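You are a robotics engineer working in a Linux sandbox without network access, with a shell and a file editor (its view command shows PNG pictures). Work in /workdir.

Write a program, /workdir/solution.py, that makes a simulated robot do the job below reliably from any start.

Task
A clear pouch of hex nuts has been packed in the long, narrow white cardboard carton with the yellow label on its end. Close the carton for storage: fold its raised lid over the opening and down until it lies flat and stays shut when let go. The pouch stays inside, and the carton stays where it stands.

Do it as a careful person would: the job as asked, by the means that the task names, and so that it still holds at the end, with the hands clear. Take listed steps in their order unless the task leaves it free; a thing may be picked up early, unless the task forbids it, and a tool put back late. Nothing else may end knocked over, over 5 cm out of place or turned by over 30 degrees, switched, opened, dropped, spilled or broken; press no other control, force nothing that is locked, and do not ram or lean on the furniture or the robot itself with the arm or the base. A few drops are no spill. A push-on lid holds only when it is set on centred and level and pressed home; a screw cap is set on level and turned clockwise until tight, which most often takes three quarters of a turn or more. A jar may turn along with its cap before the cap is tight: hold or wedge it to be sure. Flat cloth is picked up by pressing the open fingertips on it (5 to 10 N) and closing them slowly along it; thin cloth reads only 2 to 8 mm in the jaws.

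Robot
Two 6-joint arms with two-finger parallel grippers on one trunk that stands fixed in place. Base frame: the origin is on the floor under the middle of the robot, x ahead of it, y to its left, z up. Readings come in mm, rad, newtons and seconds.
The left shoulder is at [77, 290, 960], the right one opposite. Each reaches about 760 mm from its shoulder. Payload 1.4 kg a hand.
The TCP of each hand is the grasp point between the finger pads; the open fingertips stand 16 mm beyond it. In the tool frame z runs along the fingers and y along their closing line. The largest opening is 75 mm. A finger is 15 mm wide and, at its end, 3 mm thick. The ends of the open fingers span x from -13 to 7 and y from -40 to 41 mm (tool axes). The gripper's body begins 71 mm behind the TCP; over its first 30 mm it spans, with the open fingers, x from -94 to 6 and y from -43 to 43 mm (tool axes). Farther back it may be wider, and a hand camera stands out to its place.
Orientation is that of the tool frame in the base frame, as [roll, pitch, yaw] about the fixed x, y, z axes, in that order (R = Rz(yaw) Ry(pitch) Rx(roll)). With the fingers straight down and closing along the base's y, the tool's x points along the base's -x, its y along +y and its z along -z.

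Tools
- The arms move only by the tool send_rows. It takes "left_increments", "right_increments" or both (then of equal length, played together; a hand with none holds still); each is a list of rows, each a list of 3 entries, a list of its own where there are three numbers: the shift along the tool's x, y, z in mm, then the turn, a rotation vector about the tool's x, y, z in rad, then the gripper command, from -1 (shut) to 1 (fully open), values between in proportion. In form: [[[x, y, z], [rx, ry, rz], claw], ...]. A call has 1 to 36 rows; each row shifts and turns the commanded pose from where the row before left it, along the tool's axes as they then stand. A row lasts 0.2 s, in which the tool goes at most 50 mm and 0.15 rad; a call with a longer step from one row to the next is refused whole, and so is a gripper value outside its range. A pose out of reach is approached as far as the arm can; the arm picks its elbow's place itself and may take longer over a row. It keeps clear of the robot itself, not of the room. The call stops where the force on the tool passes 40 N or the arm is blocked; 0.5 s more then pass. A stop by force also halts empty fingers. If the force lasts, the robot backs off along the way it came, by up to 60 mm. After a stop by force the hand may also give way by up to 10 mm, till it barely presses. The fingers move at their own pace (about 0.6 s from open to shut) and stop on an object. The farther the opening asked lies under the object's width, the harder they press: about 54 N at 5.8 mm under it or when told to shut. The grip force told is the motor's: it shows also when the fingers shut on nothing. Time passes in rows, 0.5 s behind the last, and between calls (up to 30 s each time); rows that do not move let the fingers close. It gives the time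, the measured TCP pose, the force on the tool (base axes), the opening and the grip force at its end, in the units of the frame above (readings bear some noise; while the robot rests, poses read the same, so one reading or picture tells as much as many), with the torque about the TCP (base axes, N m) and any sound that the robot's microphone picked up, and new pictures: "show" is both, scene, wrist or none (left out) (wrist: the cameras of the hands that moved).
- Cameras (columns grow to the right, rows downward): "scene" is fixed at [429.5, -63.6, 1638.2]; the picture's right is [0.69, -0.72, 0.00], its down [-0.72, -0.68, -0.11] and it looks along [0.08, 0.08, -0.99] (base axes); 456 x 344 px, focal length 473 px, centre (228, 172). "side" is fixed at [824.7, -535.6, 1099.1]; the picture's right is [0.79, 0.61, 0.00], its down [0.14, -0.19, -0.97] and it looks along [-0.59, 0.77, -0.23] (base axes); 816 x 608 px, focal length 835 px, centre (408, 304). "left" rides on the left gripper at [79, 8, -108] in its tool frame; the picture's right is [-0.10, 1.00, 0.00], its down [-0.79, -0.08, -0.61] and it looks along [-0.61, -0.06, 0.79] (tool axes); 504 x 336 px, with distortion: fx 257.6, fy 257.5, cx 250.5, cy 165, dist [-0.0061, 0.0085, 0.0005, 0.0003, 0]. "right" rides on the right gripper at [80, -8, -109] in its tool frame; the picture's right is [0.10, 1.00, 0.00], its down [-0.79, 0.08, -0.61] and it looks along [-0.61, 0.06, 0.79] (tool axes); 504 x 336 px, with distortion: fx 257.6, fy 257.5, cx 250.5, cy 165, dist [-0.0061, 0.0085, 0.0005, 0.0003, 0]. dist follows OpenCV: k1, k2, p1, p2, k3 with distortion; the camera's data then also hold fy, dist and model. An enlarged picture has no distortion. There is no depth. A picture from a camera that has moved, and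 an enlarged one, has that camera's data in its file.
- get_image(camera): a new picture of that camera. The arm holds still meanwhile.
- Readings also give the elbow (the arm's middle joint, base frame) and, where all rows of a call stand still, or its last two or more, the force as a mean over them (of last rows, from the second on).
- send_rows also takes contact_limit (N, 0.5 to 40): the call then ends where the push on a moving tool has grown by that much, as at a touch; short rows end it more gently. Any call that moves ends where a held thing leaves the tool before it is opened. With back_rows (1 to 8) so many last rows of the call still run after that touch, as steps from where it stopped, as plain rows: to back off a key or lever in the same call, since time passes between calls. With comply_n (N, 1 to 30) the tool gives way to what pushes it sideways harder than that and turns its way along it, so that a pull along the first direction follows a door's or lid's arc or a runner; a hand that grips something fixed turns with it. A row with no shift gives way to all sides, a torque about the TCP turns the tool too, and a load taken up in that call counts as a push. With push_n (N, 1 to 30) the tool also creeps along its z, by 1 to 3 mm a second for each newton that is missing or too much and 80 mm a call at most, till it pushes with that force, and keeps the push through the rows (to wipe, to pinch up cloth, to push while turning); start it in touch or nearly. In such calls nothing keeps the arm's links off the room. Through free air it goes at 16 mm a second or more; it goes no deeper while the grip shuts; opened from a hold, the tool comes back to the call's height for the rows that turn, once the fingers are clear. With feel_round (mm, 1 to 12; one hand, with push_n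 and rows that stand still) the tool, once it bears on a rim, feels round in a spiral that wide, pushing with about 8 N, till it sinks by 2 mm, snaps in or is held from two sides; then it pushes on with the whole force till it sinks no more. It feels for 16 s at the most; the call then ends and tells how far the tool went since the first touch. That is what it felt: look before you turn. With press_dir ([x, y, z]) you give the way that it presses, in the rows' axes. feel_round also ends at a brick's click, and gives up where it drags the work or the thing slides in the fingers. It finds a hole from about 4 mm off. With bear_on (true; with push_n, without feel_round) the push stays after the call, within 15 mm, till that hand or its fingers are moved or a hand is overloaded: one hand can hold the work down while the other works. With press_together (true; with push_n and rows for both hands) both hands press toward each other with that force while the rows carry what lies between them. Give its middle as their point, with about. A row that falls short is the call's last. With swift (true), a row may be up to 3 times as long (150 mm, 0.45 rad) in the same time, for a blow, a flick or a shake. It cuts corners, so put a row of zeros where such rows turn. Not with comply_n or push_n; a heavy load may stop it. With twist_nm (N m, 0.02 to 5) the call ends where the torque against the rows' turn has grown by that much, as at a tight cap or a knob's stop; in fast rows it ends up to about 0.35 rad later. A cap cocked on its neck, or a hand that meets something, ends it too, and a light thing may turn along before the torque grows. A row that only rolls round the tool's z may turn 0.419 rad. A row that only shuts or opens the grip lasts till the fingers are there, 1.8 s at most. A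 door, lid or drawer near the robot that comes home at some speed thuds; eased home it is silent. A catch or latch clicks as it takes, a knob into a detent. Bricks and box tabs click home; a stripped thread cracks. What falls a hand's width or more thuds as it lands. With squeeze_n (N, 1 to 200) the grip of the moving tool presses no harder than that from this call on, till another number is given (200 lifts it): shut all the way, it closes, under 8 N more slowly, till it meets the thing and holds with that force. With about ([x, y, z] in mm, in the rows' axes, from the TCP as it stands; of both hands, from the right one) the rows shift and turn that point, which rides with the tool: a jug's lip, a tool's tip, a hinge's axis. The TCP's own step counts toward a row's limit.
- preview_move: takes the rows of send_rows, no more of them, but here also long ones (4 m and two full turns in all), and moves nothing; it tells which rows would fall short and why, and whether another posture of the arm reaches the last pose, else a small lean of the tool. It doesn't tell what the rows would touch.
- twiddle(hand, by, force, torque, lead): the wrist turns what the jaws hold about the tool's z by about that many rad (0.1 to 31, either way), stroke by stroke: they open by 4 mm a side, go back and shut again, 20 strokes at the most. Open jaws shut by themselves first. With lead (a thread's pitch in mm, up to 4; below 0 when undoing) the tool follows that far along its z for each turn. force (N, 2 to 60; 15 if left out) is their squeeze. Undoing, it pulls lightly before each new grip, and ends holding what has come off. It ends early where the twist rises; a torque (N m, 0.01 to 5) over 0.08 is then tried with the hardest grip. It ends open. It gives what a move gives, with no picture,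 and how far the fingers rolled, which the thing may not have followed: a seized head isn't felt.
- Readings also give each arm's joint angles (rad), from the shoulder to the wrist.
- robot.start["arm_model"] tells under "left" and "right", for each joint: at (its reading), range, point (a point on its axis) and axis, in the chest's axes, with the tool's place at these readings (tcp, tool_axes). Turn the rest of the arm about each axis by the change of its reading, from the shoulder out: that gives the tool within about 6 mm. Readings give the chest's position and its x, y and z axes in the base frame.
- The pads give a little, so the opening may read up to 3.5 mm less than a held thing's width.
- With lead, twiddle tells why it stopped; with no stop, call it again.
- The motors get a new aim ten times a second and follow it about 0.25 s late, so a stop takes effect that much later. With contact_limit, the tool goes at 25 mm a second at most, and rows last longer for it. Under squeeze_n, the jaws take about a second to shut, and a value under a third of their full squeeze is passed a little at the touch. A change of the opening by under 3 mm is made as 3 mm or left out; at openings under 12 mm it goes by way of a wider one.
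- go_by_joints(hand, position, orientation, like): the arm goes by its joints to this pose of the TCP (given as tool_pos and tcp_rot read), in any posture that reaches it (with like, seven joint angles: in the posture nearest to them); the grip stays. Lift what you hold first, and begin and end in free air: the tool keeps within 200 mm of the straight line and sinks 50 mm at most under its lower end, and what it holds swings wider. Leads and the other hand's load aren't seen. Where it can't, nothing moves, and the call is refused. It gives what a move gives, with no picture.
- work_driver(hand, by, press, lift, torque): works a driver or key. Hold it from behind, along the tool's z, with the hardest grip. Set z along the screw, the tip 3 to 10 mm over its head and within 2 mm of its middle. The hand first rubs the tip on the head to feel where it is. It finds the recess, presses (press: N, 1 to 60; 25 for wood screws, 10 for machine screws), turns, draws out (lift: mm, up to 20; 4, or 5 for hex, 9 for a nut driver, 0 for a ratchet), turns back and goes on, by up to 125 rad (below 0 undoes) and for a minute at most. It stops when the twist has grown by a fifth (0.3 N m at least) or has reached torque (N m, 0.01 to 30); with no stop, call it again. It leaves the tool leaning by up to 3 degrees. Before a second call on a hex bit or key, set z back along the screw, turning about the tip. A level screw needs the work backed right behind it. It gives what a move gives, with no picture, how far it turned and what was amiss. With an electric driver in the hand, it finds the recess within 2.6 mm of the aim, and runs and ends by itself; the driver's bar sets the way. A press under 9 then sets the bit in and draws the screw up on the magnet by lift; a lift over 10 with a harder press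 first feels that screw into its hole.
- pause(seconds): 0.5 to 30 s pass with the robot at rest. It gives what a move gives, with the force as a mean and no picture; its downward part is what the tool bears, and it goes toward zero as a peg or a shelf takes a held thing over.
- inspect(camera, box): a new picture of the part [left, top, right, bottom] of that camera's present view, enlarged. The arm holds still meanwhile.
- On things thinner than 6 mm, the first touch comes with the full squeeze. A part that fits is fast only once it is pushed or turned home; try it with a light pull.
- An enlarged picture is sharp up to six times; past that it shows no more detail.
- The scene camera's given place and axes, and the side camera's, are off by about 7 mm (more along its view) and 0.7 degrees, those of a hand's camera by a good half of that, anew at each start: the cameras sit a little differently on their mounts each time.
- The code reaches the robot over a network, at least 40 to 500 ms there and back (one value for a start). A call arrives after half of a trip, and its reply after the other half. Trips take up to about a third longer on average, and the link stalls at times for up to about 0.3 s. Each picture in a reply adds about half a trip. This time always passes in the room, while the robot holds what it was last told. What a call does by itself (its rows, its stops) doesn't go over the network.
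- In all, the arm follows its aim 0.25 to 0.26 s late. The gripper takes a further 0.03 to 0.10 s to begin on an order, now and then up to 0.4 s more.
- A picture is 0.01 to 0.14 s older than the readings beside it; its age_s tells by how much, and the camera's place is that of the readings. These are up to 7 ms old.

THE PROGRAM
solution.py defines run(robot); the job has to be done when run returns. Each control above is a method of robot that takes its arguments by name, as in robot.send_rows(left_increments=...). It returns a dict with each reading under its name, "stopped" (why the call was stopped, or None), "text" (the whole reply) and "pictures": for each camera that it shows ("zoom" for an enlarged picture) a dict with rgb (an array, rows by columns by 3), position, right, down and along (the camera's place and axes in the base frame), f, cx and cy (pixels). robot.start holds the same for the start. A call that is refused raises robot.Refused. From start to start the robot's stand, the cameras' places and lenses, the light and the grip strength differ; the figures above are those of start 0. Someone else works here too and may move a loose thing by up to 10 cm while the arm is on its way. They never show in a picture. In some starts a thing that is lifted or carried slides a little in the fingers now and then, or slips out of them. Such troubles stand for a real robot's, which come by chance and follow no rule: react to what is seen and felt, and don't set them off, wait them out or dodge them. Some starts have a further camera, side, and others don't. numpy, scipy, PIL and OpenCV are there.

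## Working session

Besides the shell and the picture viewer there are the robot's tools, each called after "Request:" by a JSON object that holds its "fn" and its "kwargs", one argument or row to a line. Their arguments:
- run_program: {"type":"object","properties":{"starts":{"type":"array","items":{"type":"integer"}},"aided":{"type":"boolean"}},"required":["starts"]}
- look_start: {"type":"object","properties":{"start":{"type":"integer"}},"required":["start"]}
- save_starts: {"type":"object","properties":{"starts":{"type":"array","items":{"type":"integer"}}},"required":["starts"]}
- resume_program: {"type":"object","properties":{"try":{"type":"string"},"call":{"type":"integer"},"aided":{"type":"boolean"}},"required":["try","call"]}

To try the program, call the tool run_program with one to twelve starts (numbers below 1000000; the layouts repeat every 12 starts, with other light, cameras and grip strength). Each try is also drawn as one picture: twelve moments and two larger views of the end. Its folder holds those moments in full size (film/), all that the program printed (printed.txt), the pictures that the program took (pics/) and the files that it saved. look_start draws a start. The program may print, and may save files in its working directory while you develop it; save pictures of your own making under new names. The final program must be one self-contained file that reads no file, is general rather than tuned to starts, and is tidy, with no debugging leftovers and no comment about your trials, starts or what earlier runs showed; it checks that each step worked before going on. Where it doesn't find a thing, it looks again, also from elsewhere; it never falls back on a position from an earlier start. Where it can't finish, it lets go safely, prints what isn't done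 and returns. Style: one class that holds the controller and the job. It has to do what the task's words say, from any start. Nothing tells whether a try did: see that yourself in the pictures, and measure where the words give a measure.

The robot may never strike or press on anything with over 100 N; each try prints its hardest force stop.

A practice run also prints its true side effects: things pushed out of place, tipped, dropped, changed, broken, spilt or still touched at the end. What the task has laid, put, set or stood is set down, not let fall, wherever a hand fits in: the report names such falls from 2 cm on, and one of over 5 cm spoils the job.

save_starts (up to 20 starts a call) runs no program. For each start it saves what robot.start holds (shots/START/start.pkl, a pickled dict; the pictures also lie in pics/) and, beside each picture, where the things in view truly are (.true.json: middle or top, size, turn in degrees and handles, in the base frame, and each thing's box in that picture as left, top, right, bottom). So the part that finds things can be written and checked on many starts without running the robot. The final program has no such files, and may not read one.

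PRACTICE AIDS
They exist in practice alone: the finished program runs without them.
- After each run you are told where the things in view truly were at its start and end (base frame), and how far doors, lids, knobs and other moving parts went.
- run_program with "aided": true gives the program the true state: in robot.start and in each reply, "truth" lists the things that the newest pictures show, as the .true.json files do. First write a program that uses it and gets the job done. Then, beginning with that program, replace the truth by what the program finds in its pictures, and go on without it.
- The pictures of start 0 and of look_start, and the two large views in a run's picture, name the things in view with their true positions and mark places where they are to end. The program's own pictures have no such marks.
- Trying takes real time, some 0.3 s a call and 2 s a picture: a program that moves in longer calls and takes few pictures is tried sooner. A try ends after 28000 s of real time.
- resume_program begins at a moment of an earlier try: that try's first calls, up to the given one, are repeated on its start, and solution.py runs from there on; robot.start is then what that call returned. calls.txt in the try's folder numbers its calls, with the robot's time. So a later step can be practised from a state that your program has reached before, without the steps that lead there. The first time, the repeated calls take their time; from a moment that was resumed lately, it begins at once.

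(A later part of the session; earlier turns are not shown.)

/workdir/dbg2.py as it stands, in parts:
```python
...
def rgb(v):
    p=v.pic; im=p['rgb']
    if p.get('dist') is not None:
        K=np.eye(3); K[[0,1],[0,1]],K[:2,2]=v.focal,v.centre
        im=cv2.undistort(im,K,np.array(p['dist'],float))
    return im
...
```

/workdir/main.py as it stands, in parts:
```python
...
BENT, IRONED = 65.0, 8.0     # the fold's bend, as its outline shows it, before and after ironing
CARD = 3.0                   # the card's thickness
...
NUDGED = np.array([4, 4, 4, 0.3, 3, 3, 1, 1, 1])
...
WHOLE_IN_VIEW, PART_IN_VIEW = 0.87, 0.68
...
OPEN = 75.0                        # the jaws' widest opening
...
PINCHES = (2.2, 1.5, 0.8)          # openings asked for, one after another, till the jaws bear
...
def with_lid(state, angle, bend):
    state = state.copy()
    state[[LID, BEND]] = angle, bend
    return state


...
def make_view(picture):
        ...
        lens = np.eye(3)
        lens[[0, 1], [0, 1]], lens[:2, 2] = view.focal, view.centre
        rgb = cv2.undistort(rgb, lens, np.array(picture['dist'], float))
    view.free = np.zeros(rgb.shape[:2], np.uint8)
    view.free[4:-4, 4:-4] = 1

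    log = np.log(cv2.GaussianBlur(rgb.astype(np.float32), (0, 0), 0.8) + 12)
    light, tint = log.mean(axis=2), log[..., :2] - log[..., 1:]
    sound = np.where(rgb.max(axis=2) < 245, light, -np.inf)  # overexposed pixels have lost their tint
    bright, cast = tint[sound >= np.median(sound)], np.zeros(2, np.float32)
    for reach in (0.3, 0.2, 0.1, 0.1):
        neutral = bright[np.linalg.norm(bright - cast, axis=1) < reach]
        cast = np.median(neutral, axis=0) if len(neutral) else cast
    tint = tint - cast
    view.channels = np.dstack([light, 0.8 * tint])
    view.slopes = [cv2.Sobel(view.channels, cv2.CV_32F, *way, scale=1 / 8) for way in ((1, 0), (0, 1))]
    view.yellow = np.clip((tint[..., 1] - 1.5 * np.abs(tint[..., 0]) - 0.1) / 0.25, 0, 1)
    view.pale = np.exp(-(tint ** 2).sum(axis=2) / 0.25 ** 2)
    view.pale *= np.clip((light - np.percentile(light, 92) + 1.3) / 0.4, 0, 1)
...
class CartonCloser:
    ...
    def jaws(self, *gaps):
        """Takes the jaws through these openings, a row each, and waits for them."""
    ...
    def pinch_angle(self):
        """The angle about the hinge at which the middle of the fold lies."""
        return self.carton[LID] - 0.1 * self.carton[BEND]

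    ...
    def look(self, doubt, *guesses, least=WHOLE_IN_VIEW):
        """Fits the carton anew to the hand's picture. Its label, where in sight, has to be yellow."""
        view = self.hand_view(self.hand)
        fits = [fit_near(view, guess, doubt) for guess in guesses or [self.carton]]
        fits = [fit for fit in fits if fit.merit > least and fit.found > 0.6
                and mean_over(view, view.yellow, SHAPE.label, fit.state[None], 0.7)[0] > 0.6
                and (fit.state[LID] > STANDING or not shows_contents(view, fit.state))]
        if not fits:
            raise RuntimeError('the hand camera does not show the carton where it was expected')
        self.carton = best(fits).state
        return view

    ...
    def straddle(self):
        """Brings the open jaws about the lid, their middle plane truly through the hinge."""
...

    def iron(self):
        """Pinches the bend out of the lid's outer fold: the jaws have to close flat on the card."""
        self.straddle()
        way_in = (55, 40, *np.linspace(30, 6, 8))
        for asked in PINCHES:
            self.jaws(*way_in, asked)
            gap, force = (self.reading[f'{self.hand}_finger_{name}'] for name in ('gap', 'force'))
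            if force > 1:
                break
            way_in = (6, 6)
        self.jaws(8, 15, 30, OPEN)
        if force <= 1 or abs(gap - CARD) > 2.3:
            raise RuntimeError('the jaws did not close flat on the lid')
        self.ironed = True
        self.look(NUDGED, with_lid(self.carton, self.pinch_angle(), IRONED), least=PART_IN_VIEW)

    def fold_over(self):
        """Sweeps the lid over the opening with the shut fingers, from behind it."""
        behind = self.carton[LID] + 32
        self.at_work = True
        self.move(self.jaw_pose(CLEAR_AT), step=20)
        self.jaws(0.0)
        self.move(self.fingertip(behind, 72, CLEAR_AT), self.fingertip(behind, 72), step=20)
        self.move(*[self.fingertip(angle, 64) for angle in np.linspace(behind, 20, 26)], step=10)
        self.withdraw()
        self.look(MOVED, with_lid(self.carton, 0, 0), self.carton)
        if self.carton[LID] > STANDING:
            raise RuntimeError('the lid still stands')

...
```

Request:
{"fn": "run_program", "kwargs": {
  "starts": [11,12,13,15]
}}

```text
start 11: the program ran to its end; ended at 178 s after 70 calls; force stops 0; side effects: none; picture: runs/019_start11/film.png
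truly, at the start (base frame, mm): carton lid middle [591.0, 45.0, 844.0], turned to 110.0 degrees (shut 0.0, open 240.0); red marked die middle [491.0, -187.0, 757.0], turned -90.0 degrees; orange marked die middle [491.0, -223.0, 757.0], turned -90.0 degrees; crimp tool handle middle [539.0, -167.0, 759.0], turned to -0.0 degrees (shut 0.0, open 13.0); yellow marked die middle [490.0, -298.0, 757.0], turned -90.0 degrees; crimp tool case middle [527.0, -255.0, 755.0], turned -90.0 degrees; red jumper wire middle [531.0, -39.0, 745.0]; locator die middle [482.0, -337.0, 757.0], turned -90.0 degrees; outer fold of the carton lid middle [589.0, 51.0, 891.0], turned to 0.7 degrees (shut -58.0, open 150.0); crimp gauge middle [566.0, -190.0, 753.0], turned -84.0 degrees; green tie wire middle [505.0, 121.0, 758.0]; gun lever middle [504.0, 173.0, 753.0], turned to -0.0 degrees (shut 0.0, open 20.0); crimp tool middle [572.0, -255.0, 759.0], turned -90.0 degrees; spare screw packet middle [517.0, -372.0, 757.0], turned -90.0 degrees; phone carton middle [593.0, -21.0, 775.0], turned -90.0 degrees; wire hook middle [529.0, 213.0, 751.0], turned -56.0 degrees
truly, at the end (base frame, mm): carton lid middle [593.0, -10.0, 808.0], turned to 0.1 degrees (shut 0.0, open 240.0); locator die middle [482.0, -337.0, 757.0], turned -90.0 degrees; yellow marked die middle [490.0, -298.0, 757.0], turned -90.0 degrees; orange marked die middle [491.0, -223.0, 757.0], turned -90.0 degrees; red marked die middle [491.0, -187.0, 757.0], turned -90.0 degrees; spare screw packet middle [517.0, -372.0, 757.0], turned -90.0 degrees; small hex key middle [493.0, -402.0, 752.0], turned -90.0 degrees; clamp screw middle [547.0, 301.0, 756.0], turned to -0.0 degrees (shut 0.0, open 360.0);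 crimp tool case middle [527.0, -256.0, 755.0], turned -90.0 degrees; gun lever middle [504.0, 173.0, 753.0], turned to -0.0 degrees (shut 0.0, open 20.0); wire hook middle [529.0, 213.0, 751.0], turned -56.0 degrees; crimp ram middle [555.0, -354.0, 758.0], slid to -0.0 (shut 0.0, open 4.0); green tie wire middle [505.0, 121.0, 758.0]; crimp tool handle middle [539.0, -167.0, 759.0], turned to -0.0 degrees (shut 0.0, open 13.0); crimp tool middle [572.0, -255.0, 759.0], turned -90.0 degrees; termination gun middle [522.0, 177.0, 753.0], turned -90.0 degrees
truly, parts that move: carton lid turns from 0 (shut) to 240 (open) degrees: 110 at the start, 0.1 to 110 on the way, 0.1 at the end; crimp tool handle turns from 0 (shut) to 13 (open) degrees: -0 at the start, -0 to -0 on the way, -0 at the end; outer fold of the carton lid turns from -58 (shut) to 150 (open) degrees: 0.7 at the start, -58.5 to 0.7 on the way, -58.5 at the end; gun lever turns from 0 (shut) to 20 (open) degrees: -0 at the start, -0 to -0 on the way, -0 at the end; clamp screw turns from 0 (shut) to 360 (open) degrees: -0 at the start, -0 to -0 on the way, -0 at the end; crimp ram slides from 0 (shut) to 4 (open) mm: -0 at the start, -0 to -0 on the way, -0 at the end; gun lever turns from 0 (shut) to 20 (open) degrees: -0 at the start, -0 to -0 on the way, -0 at the end; gun lever turns from 0 (shut) to 20 (open) degrees: -0 at the start, -0 to -0 on the way, -0 at the end
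MODE alarm
Setback: injected alarm
The carton is shut.

start 12: the program ran to its end; ended at 103 s after 42 calls; force stops 0; side effects: none; picture: runs/019_start12/film.png
truly, at the start (base frame, mm): carton lid middle [591.0, -5.0, 844.0], turned to 110.0 degrees (shut 0.0, open 240.0); gun lever middle [504.0, 123.0, 753.0], turned to -0.0 degrees (shut 0.0, open 20.0); green tie wire middle [505.0, 71.0, 758.0]; outer fold of the carton lid middle [589.0, 1.0, 891.0], turned to 0.7 degrees (shut -58.0, open 150.0); wire hook middle [529.0, 163.0, 751.0], turned -56.0 degrees; termination gun middle [522.0, 127.0, 753.0], turned -90.0 degrees; red marked die middle [491.0, -237.0, 757.0], turned -90.0 degrees; orange marked die middle [491.0, -273.0, 757.0], turned -90.0 degrees; clamp screw middle [547.0, 251.0, 756.0], turned to -0.0 degrees (shut 0.0, open 360.0); crimp tool handle middle [539.0, -217.0, 759.0], turned to -0.0 degrees (shut 0.0, open 13.0); red jumper wire middle [531.0, -89.0, 745.0]; yellow marked die middle [490.0, -348.0, 757.0], turned -90.0 degrees; crimp tool case middle [527.0, -306.0, 755.0], turned -90.0 degrees; crimp gauge middle [566.0, -240.0, 753.0], turned -84.0 degrees; phone carton middle [593.0, -71.0, 775.0], turned -90.0 degrees; gun lever middle [643.0, 134.0, 753.0], turned to -0.0 degrees (shut 0.0, open 20.0)
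truly, at the end (base frame, mm): carton lid middle [592.0, -58.0, 808.0], turned to 0.1 degrees (shut 0.0, open 240.0); yellow marked die middle [490.0, -348.0, 757.0], turned -90.0 degrees; orange marked die middle [491.0, -273.0, 757.0], turned -90.0 degrees; locator die middle [482.0, -387.0, 757.0], turned -90.0 degrees; red marked die middle [491.0, -237.0, 757.0], turned -90.0 degrees; crimp tool case middle [527.0, -306.0, 755.0], turned -90.0 degrees; spare screw packet middle [517.0, -422.0, 757.0], turned -90.0 degrees; clamp screw middle [547.0, 251.0, 756.0], turned to -0.0 degrees (shut 0.0, open 360.0); small hex key middle [493.0, -452.0, 752.0], turned -90.0 degrees; crimp tool handle middle [539.0, -217.0, 759.0], turned to -0.0 degrees (shut 0.0, open 13.0); wire hook middle [529.0, 163.0, 751.0], turned -56.0 degrees; gun lever middle [504.0, 123.0, 753.0], turned to -0.0 degrees (shut 0.0, open 20.0); crimp ram middle [555.0, -405.0, 758.0], slid to -0.0 (shut 0.0, open 4.0); crimp tool middle [572.0, -305.0, 759.0], turned -90.0 degrees; crimp gauge middle [566.0, -240.0, 753.0], turned -84.0 degrees; green tie wire middle [505.0, 71.0, 758.0]
truly, parts that move: carton lid turns from 0 (shut) to 240 (open) degrees: 110 at the start, 0.1 to 110 on the way, 0.1 at the end; gun lever turns from 0 (shut) to 20 (open) degrees: -0 at the start, -0 to -0 on the way, -0 at the end; outer fold of the carton lid turns from -58 (shut) to 150 (open) degrees: 0.7 at the start, -58.5 to 0.7 on the way, -58.5 at the end; clamp screw turns from 0 (shut) to 360 (open) degrees: -0 at the start, -0 to -0 on the way, -0 at the end; crimp tool handle turns from 0 (shut) to 13 (open) degrees: -0 at the start, -0 to -0 on the way, -0 at the end; gun lever turns from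 0 (shut) to 20 (open) degrees: -0 at the start, -0 to -0 on the way, -0 at the end; gun lever turns from 0 (shut) to 20 (open) degrees: -0 at the start, -0 to -0 on the way, -0 at the end; crimp ram slides from 0 (shut) to 4 (open) mm: -0 at the start, -0 to -0 on the way, -0 at the end
MODE weak
The carton is shut.

start 13: the program ran to its end; ended at 167 s after 62 calls; force stops 0; side effects: none; picture: runs/019_start13/film.png
truly, at the start (base frame, mm): carton lid middle [641.0, 95.0, 844.0], turned to 110.0 degrees (shut 0.0, open 240.0); green tie wire middle [555.0, 171.0, 758.0]; gun lever middle [554.0, 223.0, 753.0], turned to -0.0 degrees (shut 0.0, open 20.0); red marked die middle [541.0, -137.0, 757.0], turned -90.0 degrees; orange marked die middle [541.0, -173.0, 757.0], turned -90.0 degrees; outer fold of the carton lid middle [639.0, 101.0, 891.0], turned to 0.7 degrees (shut -58.0, open 150.0); wire hook middle [579.0, 263.0, 751.0], turned -56.0 degrees; termination gun middle [572.0, 227.0, 753.0], turned -90.0 degrees; yellow marked die middle [540.0, -248.0, 757.0], turned -90.0 degrees; crimp tool handle middle [589.0, -118.0, 759.0], turned to -0.0 degrees (shut 0.0, open 13.0); crimp tool case middle [577.0, -206.0, 755.0], turned -90.0 degrees; clamp screw middle [597.0, 351.0, 756.0], turned to -0.0 degrees (shut 0.0, open 360.0); crimp gauge middle [616.0, -140.0, 753.0], turned -84.0 degrees; red jumper wire middle [581.0, 11.0, 745.0]; crimp tool middle [622.0, -205.0, 759.0], turned -90.0 degrees; phone carton middle [643.0, 29.0, 775.0], turned -90.0 degrees
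truly, at the end (base frame, mm): carton lid middle [641.0, 42.0, 808.0], turned to 0.1 degrees (shut 0.0, open 240.0); locator die middle [532.0, -287.0, 757.0], turned -90.0 degrees; yellow marked die middle [540.0, -248.0, 757.0], turned -90.0 degrees; small hex key middle [543.0, -352.0, 752.0], turned -90.0 degrees; spare screw packet middle [567.0, -322.0, 757.0], turned -90.0 degrees; gun lever middle [554.0, 223.0, 753.0], turned to -0.0 degrees (shut 0.0, open 20.0); orange marked die middle [541.0, -173.0, 757.0], turned -90.0 degrees; wire hook middle [579.0, 263.0, 751.0], turned -56.0 degrees; green tie wire middle [555.0, 171.0, 758.0]; red marked die middle [541.0, -137.0, 757.0], turned -90.0 degrees; clamp screw middle [597.0, 351.0, 756.0], turned to -0.0 degrees (shut 0.0, open 360.0); crimp tool case middle [577.0, -206.0, 755.0], turned -90.0 degrees; crimp ram middle [605.0, -305.0, 758.0], slid to -0.0 (shut 0.0, open 4.0); termination gun middle [572.0, 227.0, 753.0], turned -90.0 degrees; crimp tool middle [622.0, -205.0, 759.0], turned -90.0 degrees; crimp tool handle middle [589.0, -118.0, 759.0], turned to -0.0 degrees (shut 0.0, open 13.0)
truly, parts that move: carton lid turns from 0 (shut) to 240 (open) degrees: 110 at the start, 0.1 to 110 on the way, 0.1 at the end; gun lever turns from 0 (shut) to 20 (open) degrees: -0 at the start, -0 to -0 on the way, -0 at the end; outer fold of the carton lid turns from -58 (shut) to 150 (open) degrees: 0.7 at the start, -58.5 to 0.7 on the way, -58.5 at the end; crimp tool handle turns from 0 (shut) to 13 (open) degrees: -0 at the start, -0 to -0 on the way, -0 at the end; clamp screw turns from 0 (shut) to 360 (open) degrees: -0 at the start, -0 to -0 on the way, -0 at the end; gun lever turns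 from 0 (shut) to 20 (open) degrees: -0 at the start, -0 to -0 on the way, -0 at the end; gun lever turns from 0 (shut) to 20 (open) degrees: -0 at the start, -0 to -0 on the way, -0 at the end; clamp pad slides from 12 (shut) to -36 (open) mm: -0 at the start, -0 to -0 on the way, -0 at the end
MODE empty
Setback: the jaws did not close flat on the lid
The carton is shut.

start 15: the program ran to its end; ended at 155 s after 66 calls; force stops 0; side effects: none; picture: runs/019_start15/film.png
truly, at the start (base frame, mm): carton lid middle [591.0, -5.0, 844.0], turned to 110.0 degrees (shut 0.0, open 240.0); red marked die middle [491.0, -237.0, 757.0], turned -90.0 degrees; orange marked die middle [491.0, -273.0, 757.0], turned -90.0 degrees; gun lever middle [504.0, 123.0, 753.0], turned to -0.0 degrees (shut 0.0, open 20.0); crimp tool handle middle [539.0, -217.0, 759.0], turned to -0.0 degrees (shut 0.0, open 13.0); green tie wire middle [505.0, 71.0, 758.0]; yellow marked die middle [490.0, -348.0, 757.0], turned -90.0 degrees; wire hook middle [529.0, 163.0, 751.0], turned -56.0 degrees; crimp tool case middle [527.0, -306.0, 755.0], turned -90.0 degrees; outer fold of the carton lid middle [589.0, 1.0, 891.0], turned to 0.7 degrees (shut -58.0, open 150.0); termination gun middle [522.0, 127.0, 753.0], turned -90.0 degrees; red jumper wire middle [531.0, -89.0, 745.0]; crimp gauge middle [566.0, -240.0, 753.0], turned -84.0 degrees; locator die middle [482.0, -387.0, 757.0], turned -90.0 degrees; clamp screw middle [547.0, 251.0, 756.0], turned to -0.0 degrees (shut 0.0, open 360.0); crimp tool middle [572.0, -305.0, 759.0], turned -90.0 degrees
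truly, at the end (base frame, mm): carton lid middle [592.0, -56.0, 808.0], turned to 0.1 degrees (shut 0.0, open 240.0); yellow marked die middle [490.0, -348.0, 757.0], turned -90.0 degrees; orange marked die middle [491.0, -273.0, 757.0], turned -90.0 degrees; locator die middle [482.0, -387.0, 757.0], turned -90.0 degrees; red marked die middle [491.0, -237.0, 757.0], turned -90.0 degrees; crimp tool case middle [527.0, -306.0, 755.0], turned -90.0 degrees; spare screw packet middle [517.0, -422.0, 757.0], turned -90.0 degrees; clamp screw middle [547.0, 251.0, 756.0], turned to -0.0 degrees (shut 0.0, open 360.0); small hex key middle [493.0, -452.0, 752.0], turned -90.0 degrees; crimp tool handle middle [539.0, -217.0, 759.0], turned to -0.0 degrees (shut 0.0, open 13.0); wire hook middle [529.0, 163.0, 751.0], turned -56.0 degrees; crimp ram middle [555.0, -405.0, 758.0], slid to -0.0 (shut 0.0, open 4.0); gun lever middle [504.0, 123.0, 753.0], turned to -0.0 degrees (shut 0.0, open 20.0); crimp tool middle [572.0, -305.0, 759.0], turned -90.0 degrees; crimp gauge middle [566.0, -240.0, 753.0], turned -84.0 degrees; green tie wire middle [505.0, 71.0, 758.0]
truly, parts that move: carton lid turns from 0 (shut) to 240 (open) degrees: 110 at the start, 0.1 to 110 on the way, 0.1 at the end; gun lever turns from 0 (shut) to 20 (open) degrees: -0 at the start, -0 to -0 on the way, -0 at the end; crimp tool handle turns from 0 (shut) to 13 (open) degrees: -0 at the start, -0 to -0 on the way, -0 at the end; outer fold of the carton lid turns from -58 (shut) to 150 (open) degrees: 0.7 at the start, -58.5 to 0.7 on the way, -58.5 at the end; clamp screw turns from 0 (shut) to 360 (open) degrees: -0 at the start, -0 to -0 on the way, -0 at the end; crimp ram slides from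 0 (shut) to 4 (open) mm: -0 at the start, -0 to -0 on the way, -0 at the end; gun lever turns from 0 (shut) to 20 (open) degrees: -0 at the start, -0 to -0 on the way, -0 at the end; gun lever turns from 0 (shut) to 20 (open) degrees: -0 at the start, -0 to -0 on the way, -0 at the end
MODE miss
Setback: the lid still stands
The carton is shut.
```

```bash
cd /workdir && for s in 11 12 13 15; do echo == $s; grep -v -E "settle|thud|press" runs/019_start$s/dev.txt | cut -c1-120; done
```

```text
== 11
search (array([592.2,  30.5, 829.2,  -0.6, 112.4,  65.4]), 0.96, 1.09)
t16 fit [584.8  38.7 814.1  -0.6 109.5  64.7  -1.1  -2.4  -1.5] found 0.88 merit 1.21 yel 0.88 mount [-3.5] true None
t20 fit [587.5  32.2 807.6  -0.5 111.9  65.7  -1.6  -1.6  -1.9] found 0.87 merit 1.16 yel 0.94 mount [-8.1] true None
t28 fit [585.6  36.4 804.7  -0.6 111.   65.7  -1.5  -1.9  -1.6] found 0.81 merit 1.10 yel 0.97 mount [-3.4] true None
t34 fit [586.9  36.9 804.6  -0.6 110.5  66.7  -0.7  -2.1  -1.7] found 0.83 merit 0.88 yel 0.50 mount [-3.2] true None
  gap 2.6 3.0
t44 fit [586.1  37.  802.5  -0.6 103.3   8.7  -0.3  -1.6  -1.7] found 0.72 merit 0.79 yel 0.50 mount [-3.1] true None
search (array([593.3,  29.5, 829.7,  -0.9, 110.8,  64.8]), 0.81, 0.99)
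search (array([593.2,  29.6, 829.9,  -0.9, 104.8,   7.9]), 0.82, 1.02)
search (array([592.5,  29.5, 833.5,  -1. ,   7.4,  -0. ]), 0.8, 0.99)
t80 fit [588.   28.8 807.   -0.9 107.4  65.1  -2.7  -1.4  -1.3] found 0.82 merit 1.11 yel 0.94 mount [-3.2] true None
t80 fit [587.3  27.2 808.9  -0.8 108.5   8.1  -2.9  -1.6  -1.9] found 0.79 merit 1.14 yel 0.93 mount [-3.2] true None
t80 fit [589.1  36.6 801.9  -1.   -0.7   0.3  -0.8  -0.9  -0.5] found 0.82 merit 1.13 yel 0.96 mount [-3.2] true None
t86 fit [588.7  27.2 806.9  -0.8 111.9  65.   -2.8  -1.4  -2.1] found 0.80 merit 1.10 yel 0.95 mount [-8.] true None
t86 fit [588.5  27.4 806.9  -0.8 108.3   7.9  -2.9  -1.3  -1.9] found 0.78 merit 1.12 yel 0.96 mount [-8.] true None
t86 fit [588.3  32.1 803.4  -0.9   1.2  -0.   -1.9  -0.7  -1. ] found 0.86 merit 1.11 yel 0.95 mount [-8.] true None
t99 fit [588.8  31.  803.2  -0.8 105.1   7.7  -1.9  -1.6  -2.4] found 0.78 merit 1.03 yel 0.97 mount [-3.4] true None
t105 fit [586.6  33.2 804.3  -0.8 105.8   9.2  -1.1  -1.8  -2.5] found 0.77 merit 0.79 yel 0.50 mount [-3.] true None
  gap 2.6 3.8
t116 fit [586.   31.5 803.4  -0.8 105.    9.1  -0.9  -1.6  -2.8] found 0.79 merit 0.80 yel 0.50 mount [-2.9] true None
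t138 fit [588.1  28.8 805.2  -0.8  -0.2   0.3  -2.   -1.   -2.5] found 0.85 merit 1.14 yel 0.97 mount [-6.9] true None
t138 fit [589.7  28.6 804.4  -0.8 100.4   8.2  -1.8  -1.2  -2.4] found 0.75 merit 0.93 yel 0.98 mount [-6.9] true None
t172 fit [589.7  25.9 805.4  -0.8  -0.7   0.2  -2.3  -1.   -2.7] found 0.82 merit 1.12 yel 0.99 mount [-6.6] true None
t172 fit [590.4  24.4 805.1  -0.7 101.1   7.8  -2.5  -1.   -2.7] found 0.75 merit 0.93 yel 0.99 mount [-6.6] true None
== 12
search (array([578.8, -22. , 825.7,  -0.4, 111.4,  65. ]), 0.86, 1.01)
t16 fit [579.7 -36.3 822.1  -0.1 114.3  65.3   2.3   2.3  -4.7] found 0.91 merit 1.15 yel 0.98 mount [0.4] true None
t21 fit [579.  -30.2 823.5  -0.1 111.9  65.2   5.7   1.9  -4.4] found 0.88 merit 1.10 yel 0.98 mount [0.4] true None
t27 fit [578.8 -26.  825.6  -0.2 110.4  64.9   5.7   1.7  -4.3] found 0.90 merit 0.89 yel 0.50 mount [0.5] true None
t30 fit [577.8 -26.5 825.   -0.1 110.3  65.4   5.7   2.   -4.4] found 0.89 merit 0.88 yel 0.50 mount [0.8] true None
  gap 4.2 0.2
  gap 2.6 7.5
t44 fit [577.5 -26.  821.8  -0.1 103.8   7.9   6.4   2.6  -4.6] found 0.77 merit 0.78 yel 0.50 mount [0.4] true None
t66 fit [579.8 -30.3 820.4  -0.1  -0.4   0.4   4.7   2.3  -5.6] found 0.89 merit 1.23 yel 0.97 mount [-5.4] true None
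t66 fit [580.7 -30.6 820.2  -0.1 100.5   7.5   4.8   2.1  -5.6] found 0.77 merit 1.00 yel 0.97 mount [-5.4] true None
t98 fit [580.7 -34.7 818.9  -0.   -0.5   0.2   3.9   2.6  -5.6] found 0.87 merit 1.16 yel 0.98 mount [-3.] true None
t98 fit [581.9 -37.2 818.6  -0.  102.    7.6   3.2   2.6  -5.6] found 0.70 merit 0.93 yel 0.98 mount [-3.] true None
== 13
search (array([655.6,  84.5, 817.7,  -0.5, 111.5,  65.9]), 0.89, 1.07)
t14 fit [637.8  72.6 815.7  -0.5 111.5  64.8  -0.2   2.7   3.1] found 0.92 merit 1.10 yel 0.80 mount [4.] true None
t17 fit [636.9  66.4 812.7  -0.4 113.6  65.7  -1.    3.4   2.8] found 0.89 merit 1.20 yel 0.95 mount [4.5] true None
t23 fit [636.7  77.1 816.4  -0.5 111.7  65.1  -0.7   4.1   1.6] found 0.86 merit 1.05 yel 0.97 mount [4.6] true None
t29 fit [636.1  78.9 818.2  -0.4 112.   64.1  -1.2   4.1   1.2] found 0.81 merit 0.86 yel 0.50 mount [4.8] true None
  gap 1.9 0.0
  gap 1.9 0.2
  gap 0.0 43.6
search (array([655.7,  84.4, 817.3,  -0.5, 111.6,  66. ]), 0.89, 1.06)
search (array([655.7,  84.4, 817.5,  -0.5, 112. ,   7.6]), 0.82, 0.96)
search (array([657.9,  81.4, 819.2,  -3.1,   4.5,  -0. ]), 0.64, 0.91)
t73 fit [637.1  75.6 814.   -0.5 110.   64.8   0.9   2.7   3. ] found 0.90 merit 1.10 yel 0.81 mount [4.] true None
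t73 fit [637.5  68.7 810.   -0.5 112.2  12.2  -0.3   3.5   2.9] found 0.84 merit 1.04 yel 0.83 mount [4.] true None
t73 fit [640.4  89.8 800.8  -0.8   2.3   0.1   4.4   3.9   5.2] found 0.84 merit 1.05 yel 0.84 mount [4.] true None
t80 fit [637.7  67.1 812.9  -0.5 113.7  65.8  -0.9   3.4   2.9] found 0.90 merit 1.18 yel 0.96 mount [4.] true None
t80 fit [640.2  80.4 805.2  -0.6  96.4   5.5   3.6   3.5   4. ] found 0.83 merit 1.08 yel 0.92 mount [4.] true None
t80 fit [639.7  79.5 803.8  -0.6   2.2   0.1   2.5   4.1   4.2] found 0.82 merit 1.12 yel 0.97 mount [4.] true None
t88 fit [636.4  77.3 816.6  -0.5 111.4  65.1  -0.8   4.1   1.6] found 0.84 merit 1.04 yel 0.97 mount [4.8] true None
t94 fit [635.8  79.1 818.9  -0.5 112.4  64.8  -1.4   4.1   1.4] found 0.87 merit 0.86 yel 0.50 mount [4.6] true None
  gap 2.2 2.5
t106 fit [636.5  78.5 816.8  -0.5 105.    8.   -0.8   4.3   1. ] found 0.74 merit 0.80 yel 0.50 mount [4.4] true None
t129 fit [636.3  73.7 812.8  -0.4   2.8   0.3   0.8   3.1   1.9] found 0.87 merit 1.11 yel 0.91 mount [0.8] true None
t129 fit [636.3  68.1 813.3  -0.4 102.3   7.1  -0.4   3.2   1.9] found 0.75 merit 0.90 yel 0.90 mount [0.8] true None
t162 fit [635.7  73.1 812.4  -0.4   0.5   0.4   0.8   3.4   2.1] found 0.87 merit 1.20 yel 0.92 mount [-1.4] true None
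t162 fit [638.   65.6 811.2  -0.4 103.5   7.5  -0.6   3.4   1.8] found 0.71 merit 0.95 yel 0.92 mount [-1.4] true None
== 15
search (array([603.9, -24.4, 802.9,  -0.2, 112.3,  66.6]), 0.86, 1.08)
t14 fit [582.8 -39.1 816.3  -0.  114.1  66.1   5.9   2.3  -1.2] found 0.88 merit 1.08 yel 0.94 mount [0.6] true None
t18 fit [578.1 -36.2 826.   -0.  110.3  65.2   6.7   1.3  -1. ] found 0.89 merit 1.16 yel 0.89 mount [-3.2] true None
t25 fit [577.8 -30.5 828.9  -0.1 110.9  65.    6.9   2.2   0.1] found 0.77 merit 1.06 yel 0.99 mount [0.9] true None
t31 fit [580.  -25.4 829.4  -0.1 110.8  65.3   6.9   3.2  -0.2] found 0.88 merit 0.88 yel 0.50 mount [1.2] true None
t37 fit [581.2 -25.5 831.5  -0.1 110.4  65.9   6.8   3.2   0.2] found 0.89 merit 0.89 yel 0.50 mount [0.8] true None
  gap 7.8 0.1
  gap 1.6 56.7
t52 fit [580.7 -25.9 829.4  -0.1 104.3   8.2   6.9   3.4  -0.6] found 0.79 merit 0.82 yel 0.50 mount [0.8] true None
t70 fit [580.7 -34.9 821.9   0.   -0.8   0.3   6.4   2.   -1.3] found 0.82 merit 1.12 yel 0.97 mount [-3.4] true None
t70 fit [581.1 -31.  823.1  -0.  108.    9.6   7.2   1.6  -1.1] found 0.82 merit 1.09 yel 0.93 mount [-3.4] true None
search (array([605.2, -23.2, 803. ,  -0.2, 108. ,   8. ]), 0.84, 0.99)
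search (array([607.7, -23. , 799.7,  -0.6,   2.2,  -0. ]), 0.76, 0.98)
t93 fit [583.7 -37.4 816.1  -0.1 109.8   7.4   5.9   2.3  -1.2] found 0.79 merit 1.00 yel 0.93 mount [0.8] true None
t93 fit [583.4 -42.3 813.6   0.    4.3   0.2   4.8   2.7  -2.1] found 0.81 merit 1.00 yel 0.96 mount [0.8] true None
t98 fit [582.6 -39.  817.7  -0.  110.1   8.1   5.9   2.2  -1.2] found 0.78 merit 1.04 yel 0.98 mount [-2.2] true None
t98 fit [583.1 -33.  813.4  -0.1   2.4  -0.3   7.2   2.8  -0.2] found 0.86 merit 1.08 yel 0.99 mount [-2.2] true None
t121 fit [581.8 -38.9 818.1  -0.   -0.1   0.2   5.8   2.3  -1.7] found 0.84 merit 1.21 yel 0.99 mount [-4.1] true None
t121 fit [582.8 -41.5 818.4  -0.  100.8   7.2   5.2   2.1  -1.9] found 0.70 merit 0.97 yel 0.99 mount [-4.1] true None
t149 fit [581.5 -39.2 817.4  -0.   -0.2   0.1   6.    2.3  -1.8] found 0.80 merit 1.18 yel 0.98 mount [-3.1] true None
t149 fit [582.6 -41.8 817.6  -0.  100.6   7.2   5.5   2.2  -1.8] found 0.71 merit 0.94 yel 0.99 mount [-3.1] true None
```

View /workdir/runs/018_start135/film.png

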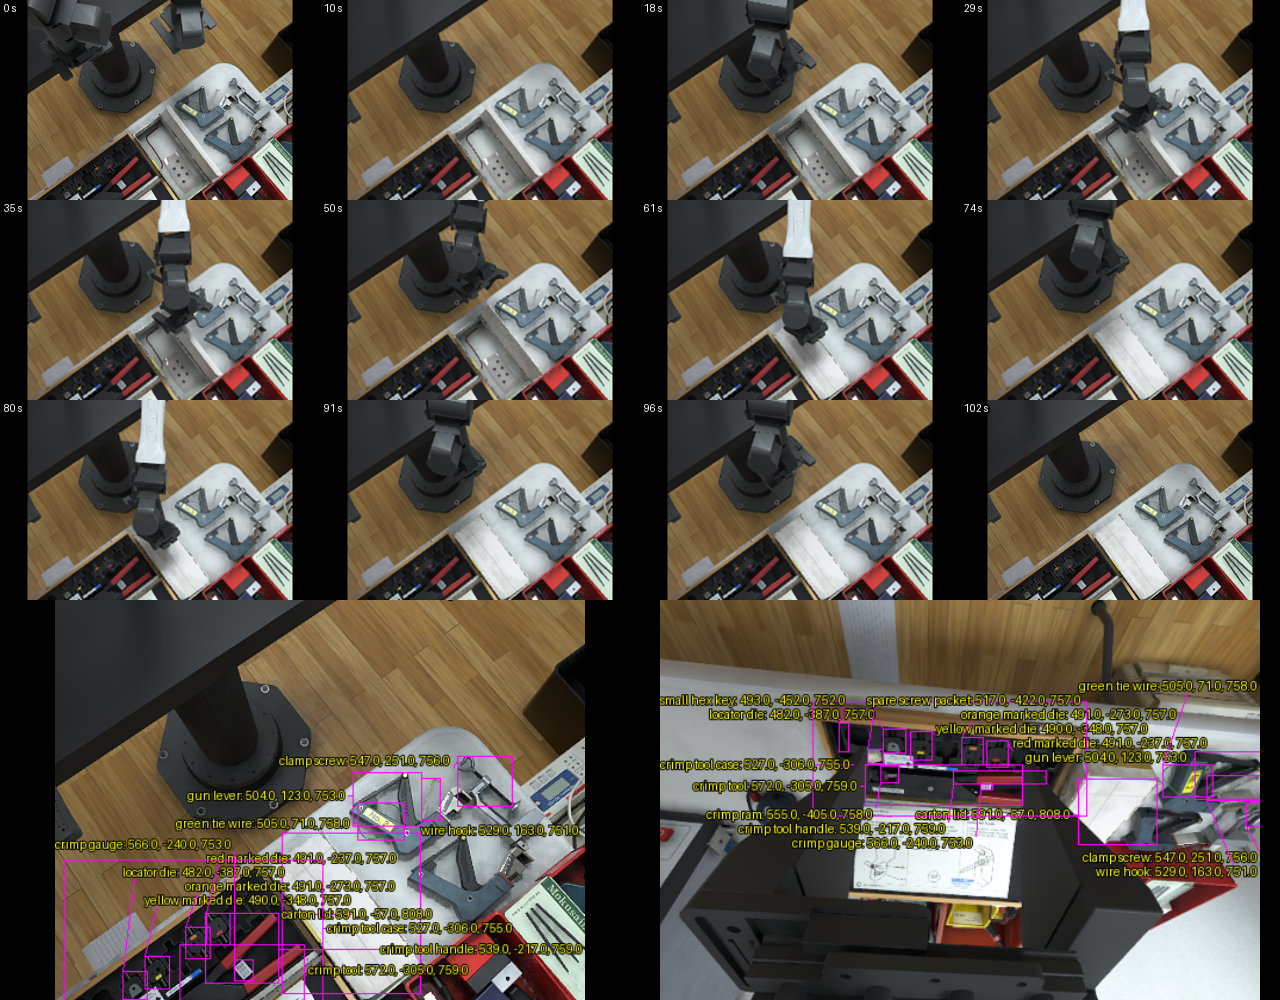

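```bash
cd /workdir && python3 - <<'E'
s=open('main.py').read()
def rep(a,b):
    global s
    assert s.count(a)==1,(a,s.count(a)); s=s.replace(a,b)
old=s[s.index("    def iron(self):"):s.index("    def fold_over(self):")]
rep(old,'''    def pinch(self):
        """Closes the jaws slowly, and tighter if need be. Tells whether they bore flat on the card."""
        way_in = (55, 40, *np.linspace(30, 6, 8))
        for asked in PINCHES:
            self.jaws(*way_in, asked)
            gap, force = (self.reading[f'{self.hand}_finger_{name}'] for name in ('gap', 'force'))
            if force > 1 and abs(gap - CARD) < 2.3:
                return True
            way_in = (6, 6)
        return False

    def iron(self):
        """Pinches the bend out of the lid's outer fold."""
        self.straddle()
        self.ironed = self.pinch()
        self.jaws(8, 15, 30, OPEN)
        if not self.ironed:
            raise RuntimeError('the jaws did not close flat on the lid')
        self.look(NUDGED, with_lid(self.carton, self.pinch_angle(), IRONED), least=PART_IN_VIEW)

''')
rep('''        """Fits the carton anew to the hand's picture. Its label, where in sight, has to be yellow."""
''','''        """Fits the carton anew to the hand's picture.

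        A fit counts only if its label, where in sight, is yellow, and if a lid that it has down
        truly hides the contents.
        """
''')
rep("""    sound = np.where(rgb.max(axis=2) < 245, light, -np.inf)  # overexposed pixels have lost their tint
    bright, cast = tint[sound >= np.median(sound)], np.zeros(2, np.float32)
""","""    unclipped = np.where(rgb.max(axis=2) < 245, light, -np.inf)  # overexposed pixels lose their tint
    bright, cast = tint[unclipped >= np.median(unclipped)], np.zeros(2, np.float32)
""")
open('main.py','w').write(s)
E
sed -n 295,330p main.py; cat tmp/t5.py; python3 - <<'E'
import ast,re
src=open('/workdir/main.py').read(); t=ast.parse(src)
names=[n.name for n in ast.walk(t) if isinstance(n,ast.FunctionDef)]+[x.id for n in t.body if isinstance(n,ast.Assign) for tg in n.targets for x in ast.walk(tg) if isinstance(x,ast.Name)]
print([n for n in names if len(re.findall(r'\b'+n+r'\b',src))<2], len(src.splitlines()), max(map(len,src.splitlines())))
E
```

```text
    return fit


def shows_contents(view, state):
    """Whether the picture shows the carton's inside where a state has the plain middle of the lid."""
    spots = project(view, SHAPE.middle, state[None])[0]
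    busy = np.hypot(*(sample(slope[..., 0], spots) for slope in view.slopes))
    return np.mean((busy > 0.042) & (view.free[cells(view, spots)] > 0)) > 0.07


def best(fits):
    return max(fits, key=lambda fit: fit.merit)


def fit_near(view, guess, doubt):
    """The best fit within some `doubt` of a guess: random search, refining, then hops from the best."""
    random, fits = np.random.default_rng(0), []
    for _ in range(6):
        cloud = guess + doubt * random.standard_normal((2500, 9))
        for blur in (6, 4, 3, 2, 2):
            rating = rate(view, cloud, guess, blur) - 0.002 * (((cloud - guess) / doubt) ** 2).sum(axis=1)
            elite = cloud[np.argsort(-rating)[:40]]
            a, b, c = elite[random.integers(0, len(elite), (3, 600))]
            cloud = np.vstack([elite, a + 0.4 * (b - c)])
        fits.append(refine(view, elite[0], guess, doubt))
    for _ in range(20):
        top = best(fits)
        hop = 6 * np.linalg.cholesky(top.slack) @ random.standard_normal(9)
        fits.append(refine(view, top.state + np.clip(hop, -2 * doubt, 2 * doubt), guess, doubt))
    return best(fits)


def search(view, bench, angle, bend, rejected):
    """The likeliest fits anywhere before the robot, away from the rejected places."""
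    x, y = np.meshgrid(np.arange(380, 860, 6.0), np.arange(-420, 420, 6.0))
    middles = np.column_stack([x.ravel(), y.ravel(), np.full(x.size, bench - FOOT)])
import sys,glob,os,json; sys.path.insert(0,'/workdir')
from dbg2 import *
from multiprocessing import Pool
cv2.setNumThreads(1)
H={0:(590,-19),1:(640,81),2:(590,31)}
def job(n):
    st=pickle.load(open(f'shots/{n}/start.pkl','rb')); p=st['pictures']
    v=M.make_view(p['scene']); fs=M.search(v,740,110,65,[]); f=M.best(fs)
    T={t['name']:t for t in (lambda j: j if isinstance(j,list) else j.get('things',j.get('truth')))(json.load(open(f'shots/{n}/pics/000_scene.true.json')))}
    piv=T['carton lid']['pivot'] if 'carton lid' in T else [np.nan]*3
    im=p['left']['rgb'].astype(np.float32); g=im.mean(2)
    noise=np.median(np.abs(g-cv2.blur(g,(3,3))))
    sharp=np.percentile(np.abs(cv2.Laplacian(cv2.GaussianBlur(g,(0,0),.7),cv2.CV_32F)),99)/np.percentile(np.abs(cv2.Laplacian(cv2.GaussianBlur(g,(0,0),2.5),cv2.CV_32F)),99)
    b=im[g>np.percentile(g,85)].mean(0)
    return [n,*piv,*(f.state[:3]-piv),f.state[3],f.merit,np.percentile(g,92),(g>250).mean(),noise,sharp,np.log(b[0]/b[1]),np.log(b[1]/b[2]),p['scene']['rgb'].mean()]
if __name__=='__main__':
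    ns=sorted(int(d) for d in os.listdir('shots'))
    with Pool(2) as p: R=np.array(p.map(job,ns))
    np.save('tmp/t5.npy',R); np.set_printoptions(precision=2)
    print('places',np.unique(R[:,1:4].round(-1),axis=0))
    bad=np.linalg.norm(R[:,4:6],axis=1)>35
    print('wrong',R[bad][:,[0,4,5,6,7,8]]); print('merit right',np.sort(R[~bad,8])[:8],'max err',np.abs(R[~bad,4:8]).max(0))
    for k,nm in zip(range(9,16),'bright sat noise sharp rg gb scene'.split()):
        o=np.argsort(R[:,k]); print(nm,[(int(R[i,0]),round(R[i,k],2)) for i in [*o[:3],o[len(o)//2],*o[-3:]]])
['__init__'] 669 110
```

```bash
cd /workdir && time OMP_NUM_THREADS=1 OPENBLAS_NUM_THREADS=1 timeout 570 python3 tmp/t5.py | head -8; cp main.py solution.py; grep -n -E "open\(|pickle|truth|import" solution.py
```

```text
places [[590. -20. 810.]
 [590.  30. 810.]
 [640.  80. 810.]]
wrong []
merit right [0.84 0.85 0.86 0.86 0.87 0.88 0.88 0.89] max err [25.88 23.27 24.94  1.2 ]
bright [(777177, np.float64(161.0)), (5143, np.float64(166.33)), (124, np.float64(168.0)), (777165, np.float64(202.33)), (777178, np.float64(235.67)), (17, np.float64(239.33)), (5142, np.float64(248.0))]
sat [(0, np.float64(0.0)), (4, np.float64(0.0)), (7, np.float64(0.0)), (102, np.float64(0.0)), (121, np.float64(0.06)), (132, np.float64(0.06)), (5142, np.float64(0.08))]
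noise [(108, np.float64(0.67)), (124, np.float64(0.67)), (5148, np.float64(0.67)), (103, np.float64(1.26)), (5146, np.float64(1.85)), (5151, np.float64(1.96)), (5147, np.float64(2.0))]
8:from types import SimpleNamespace
10:import cv2
11:import numpy as np
12:from scipy.ndimage import gaussian_filter1d, map_coordinates
13:from scipy.spatial.transform import Rotation
real	5m56.876s
user	10m32.143s
sys	0m17.061s
```

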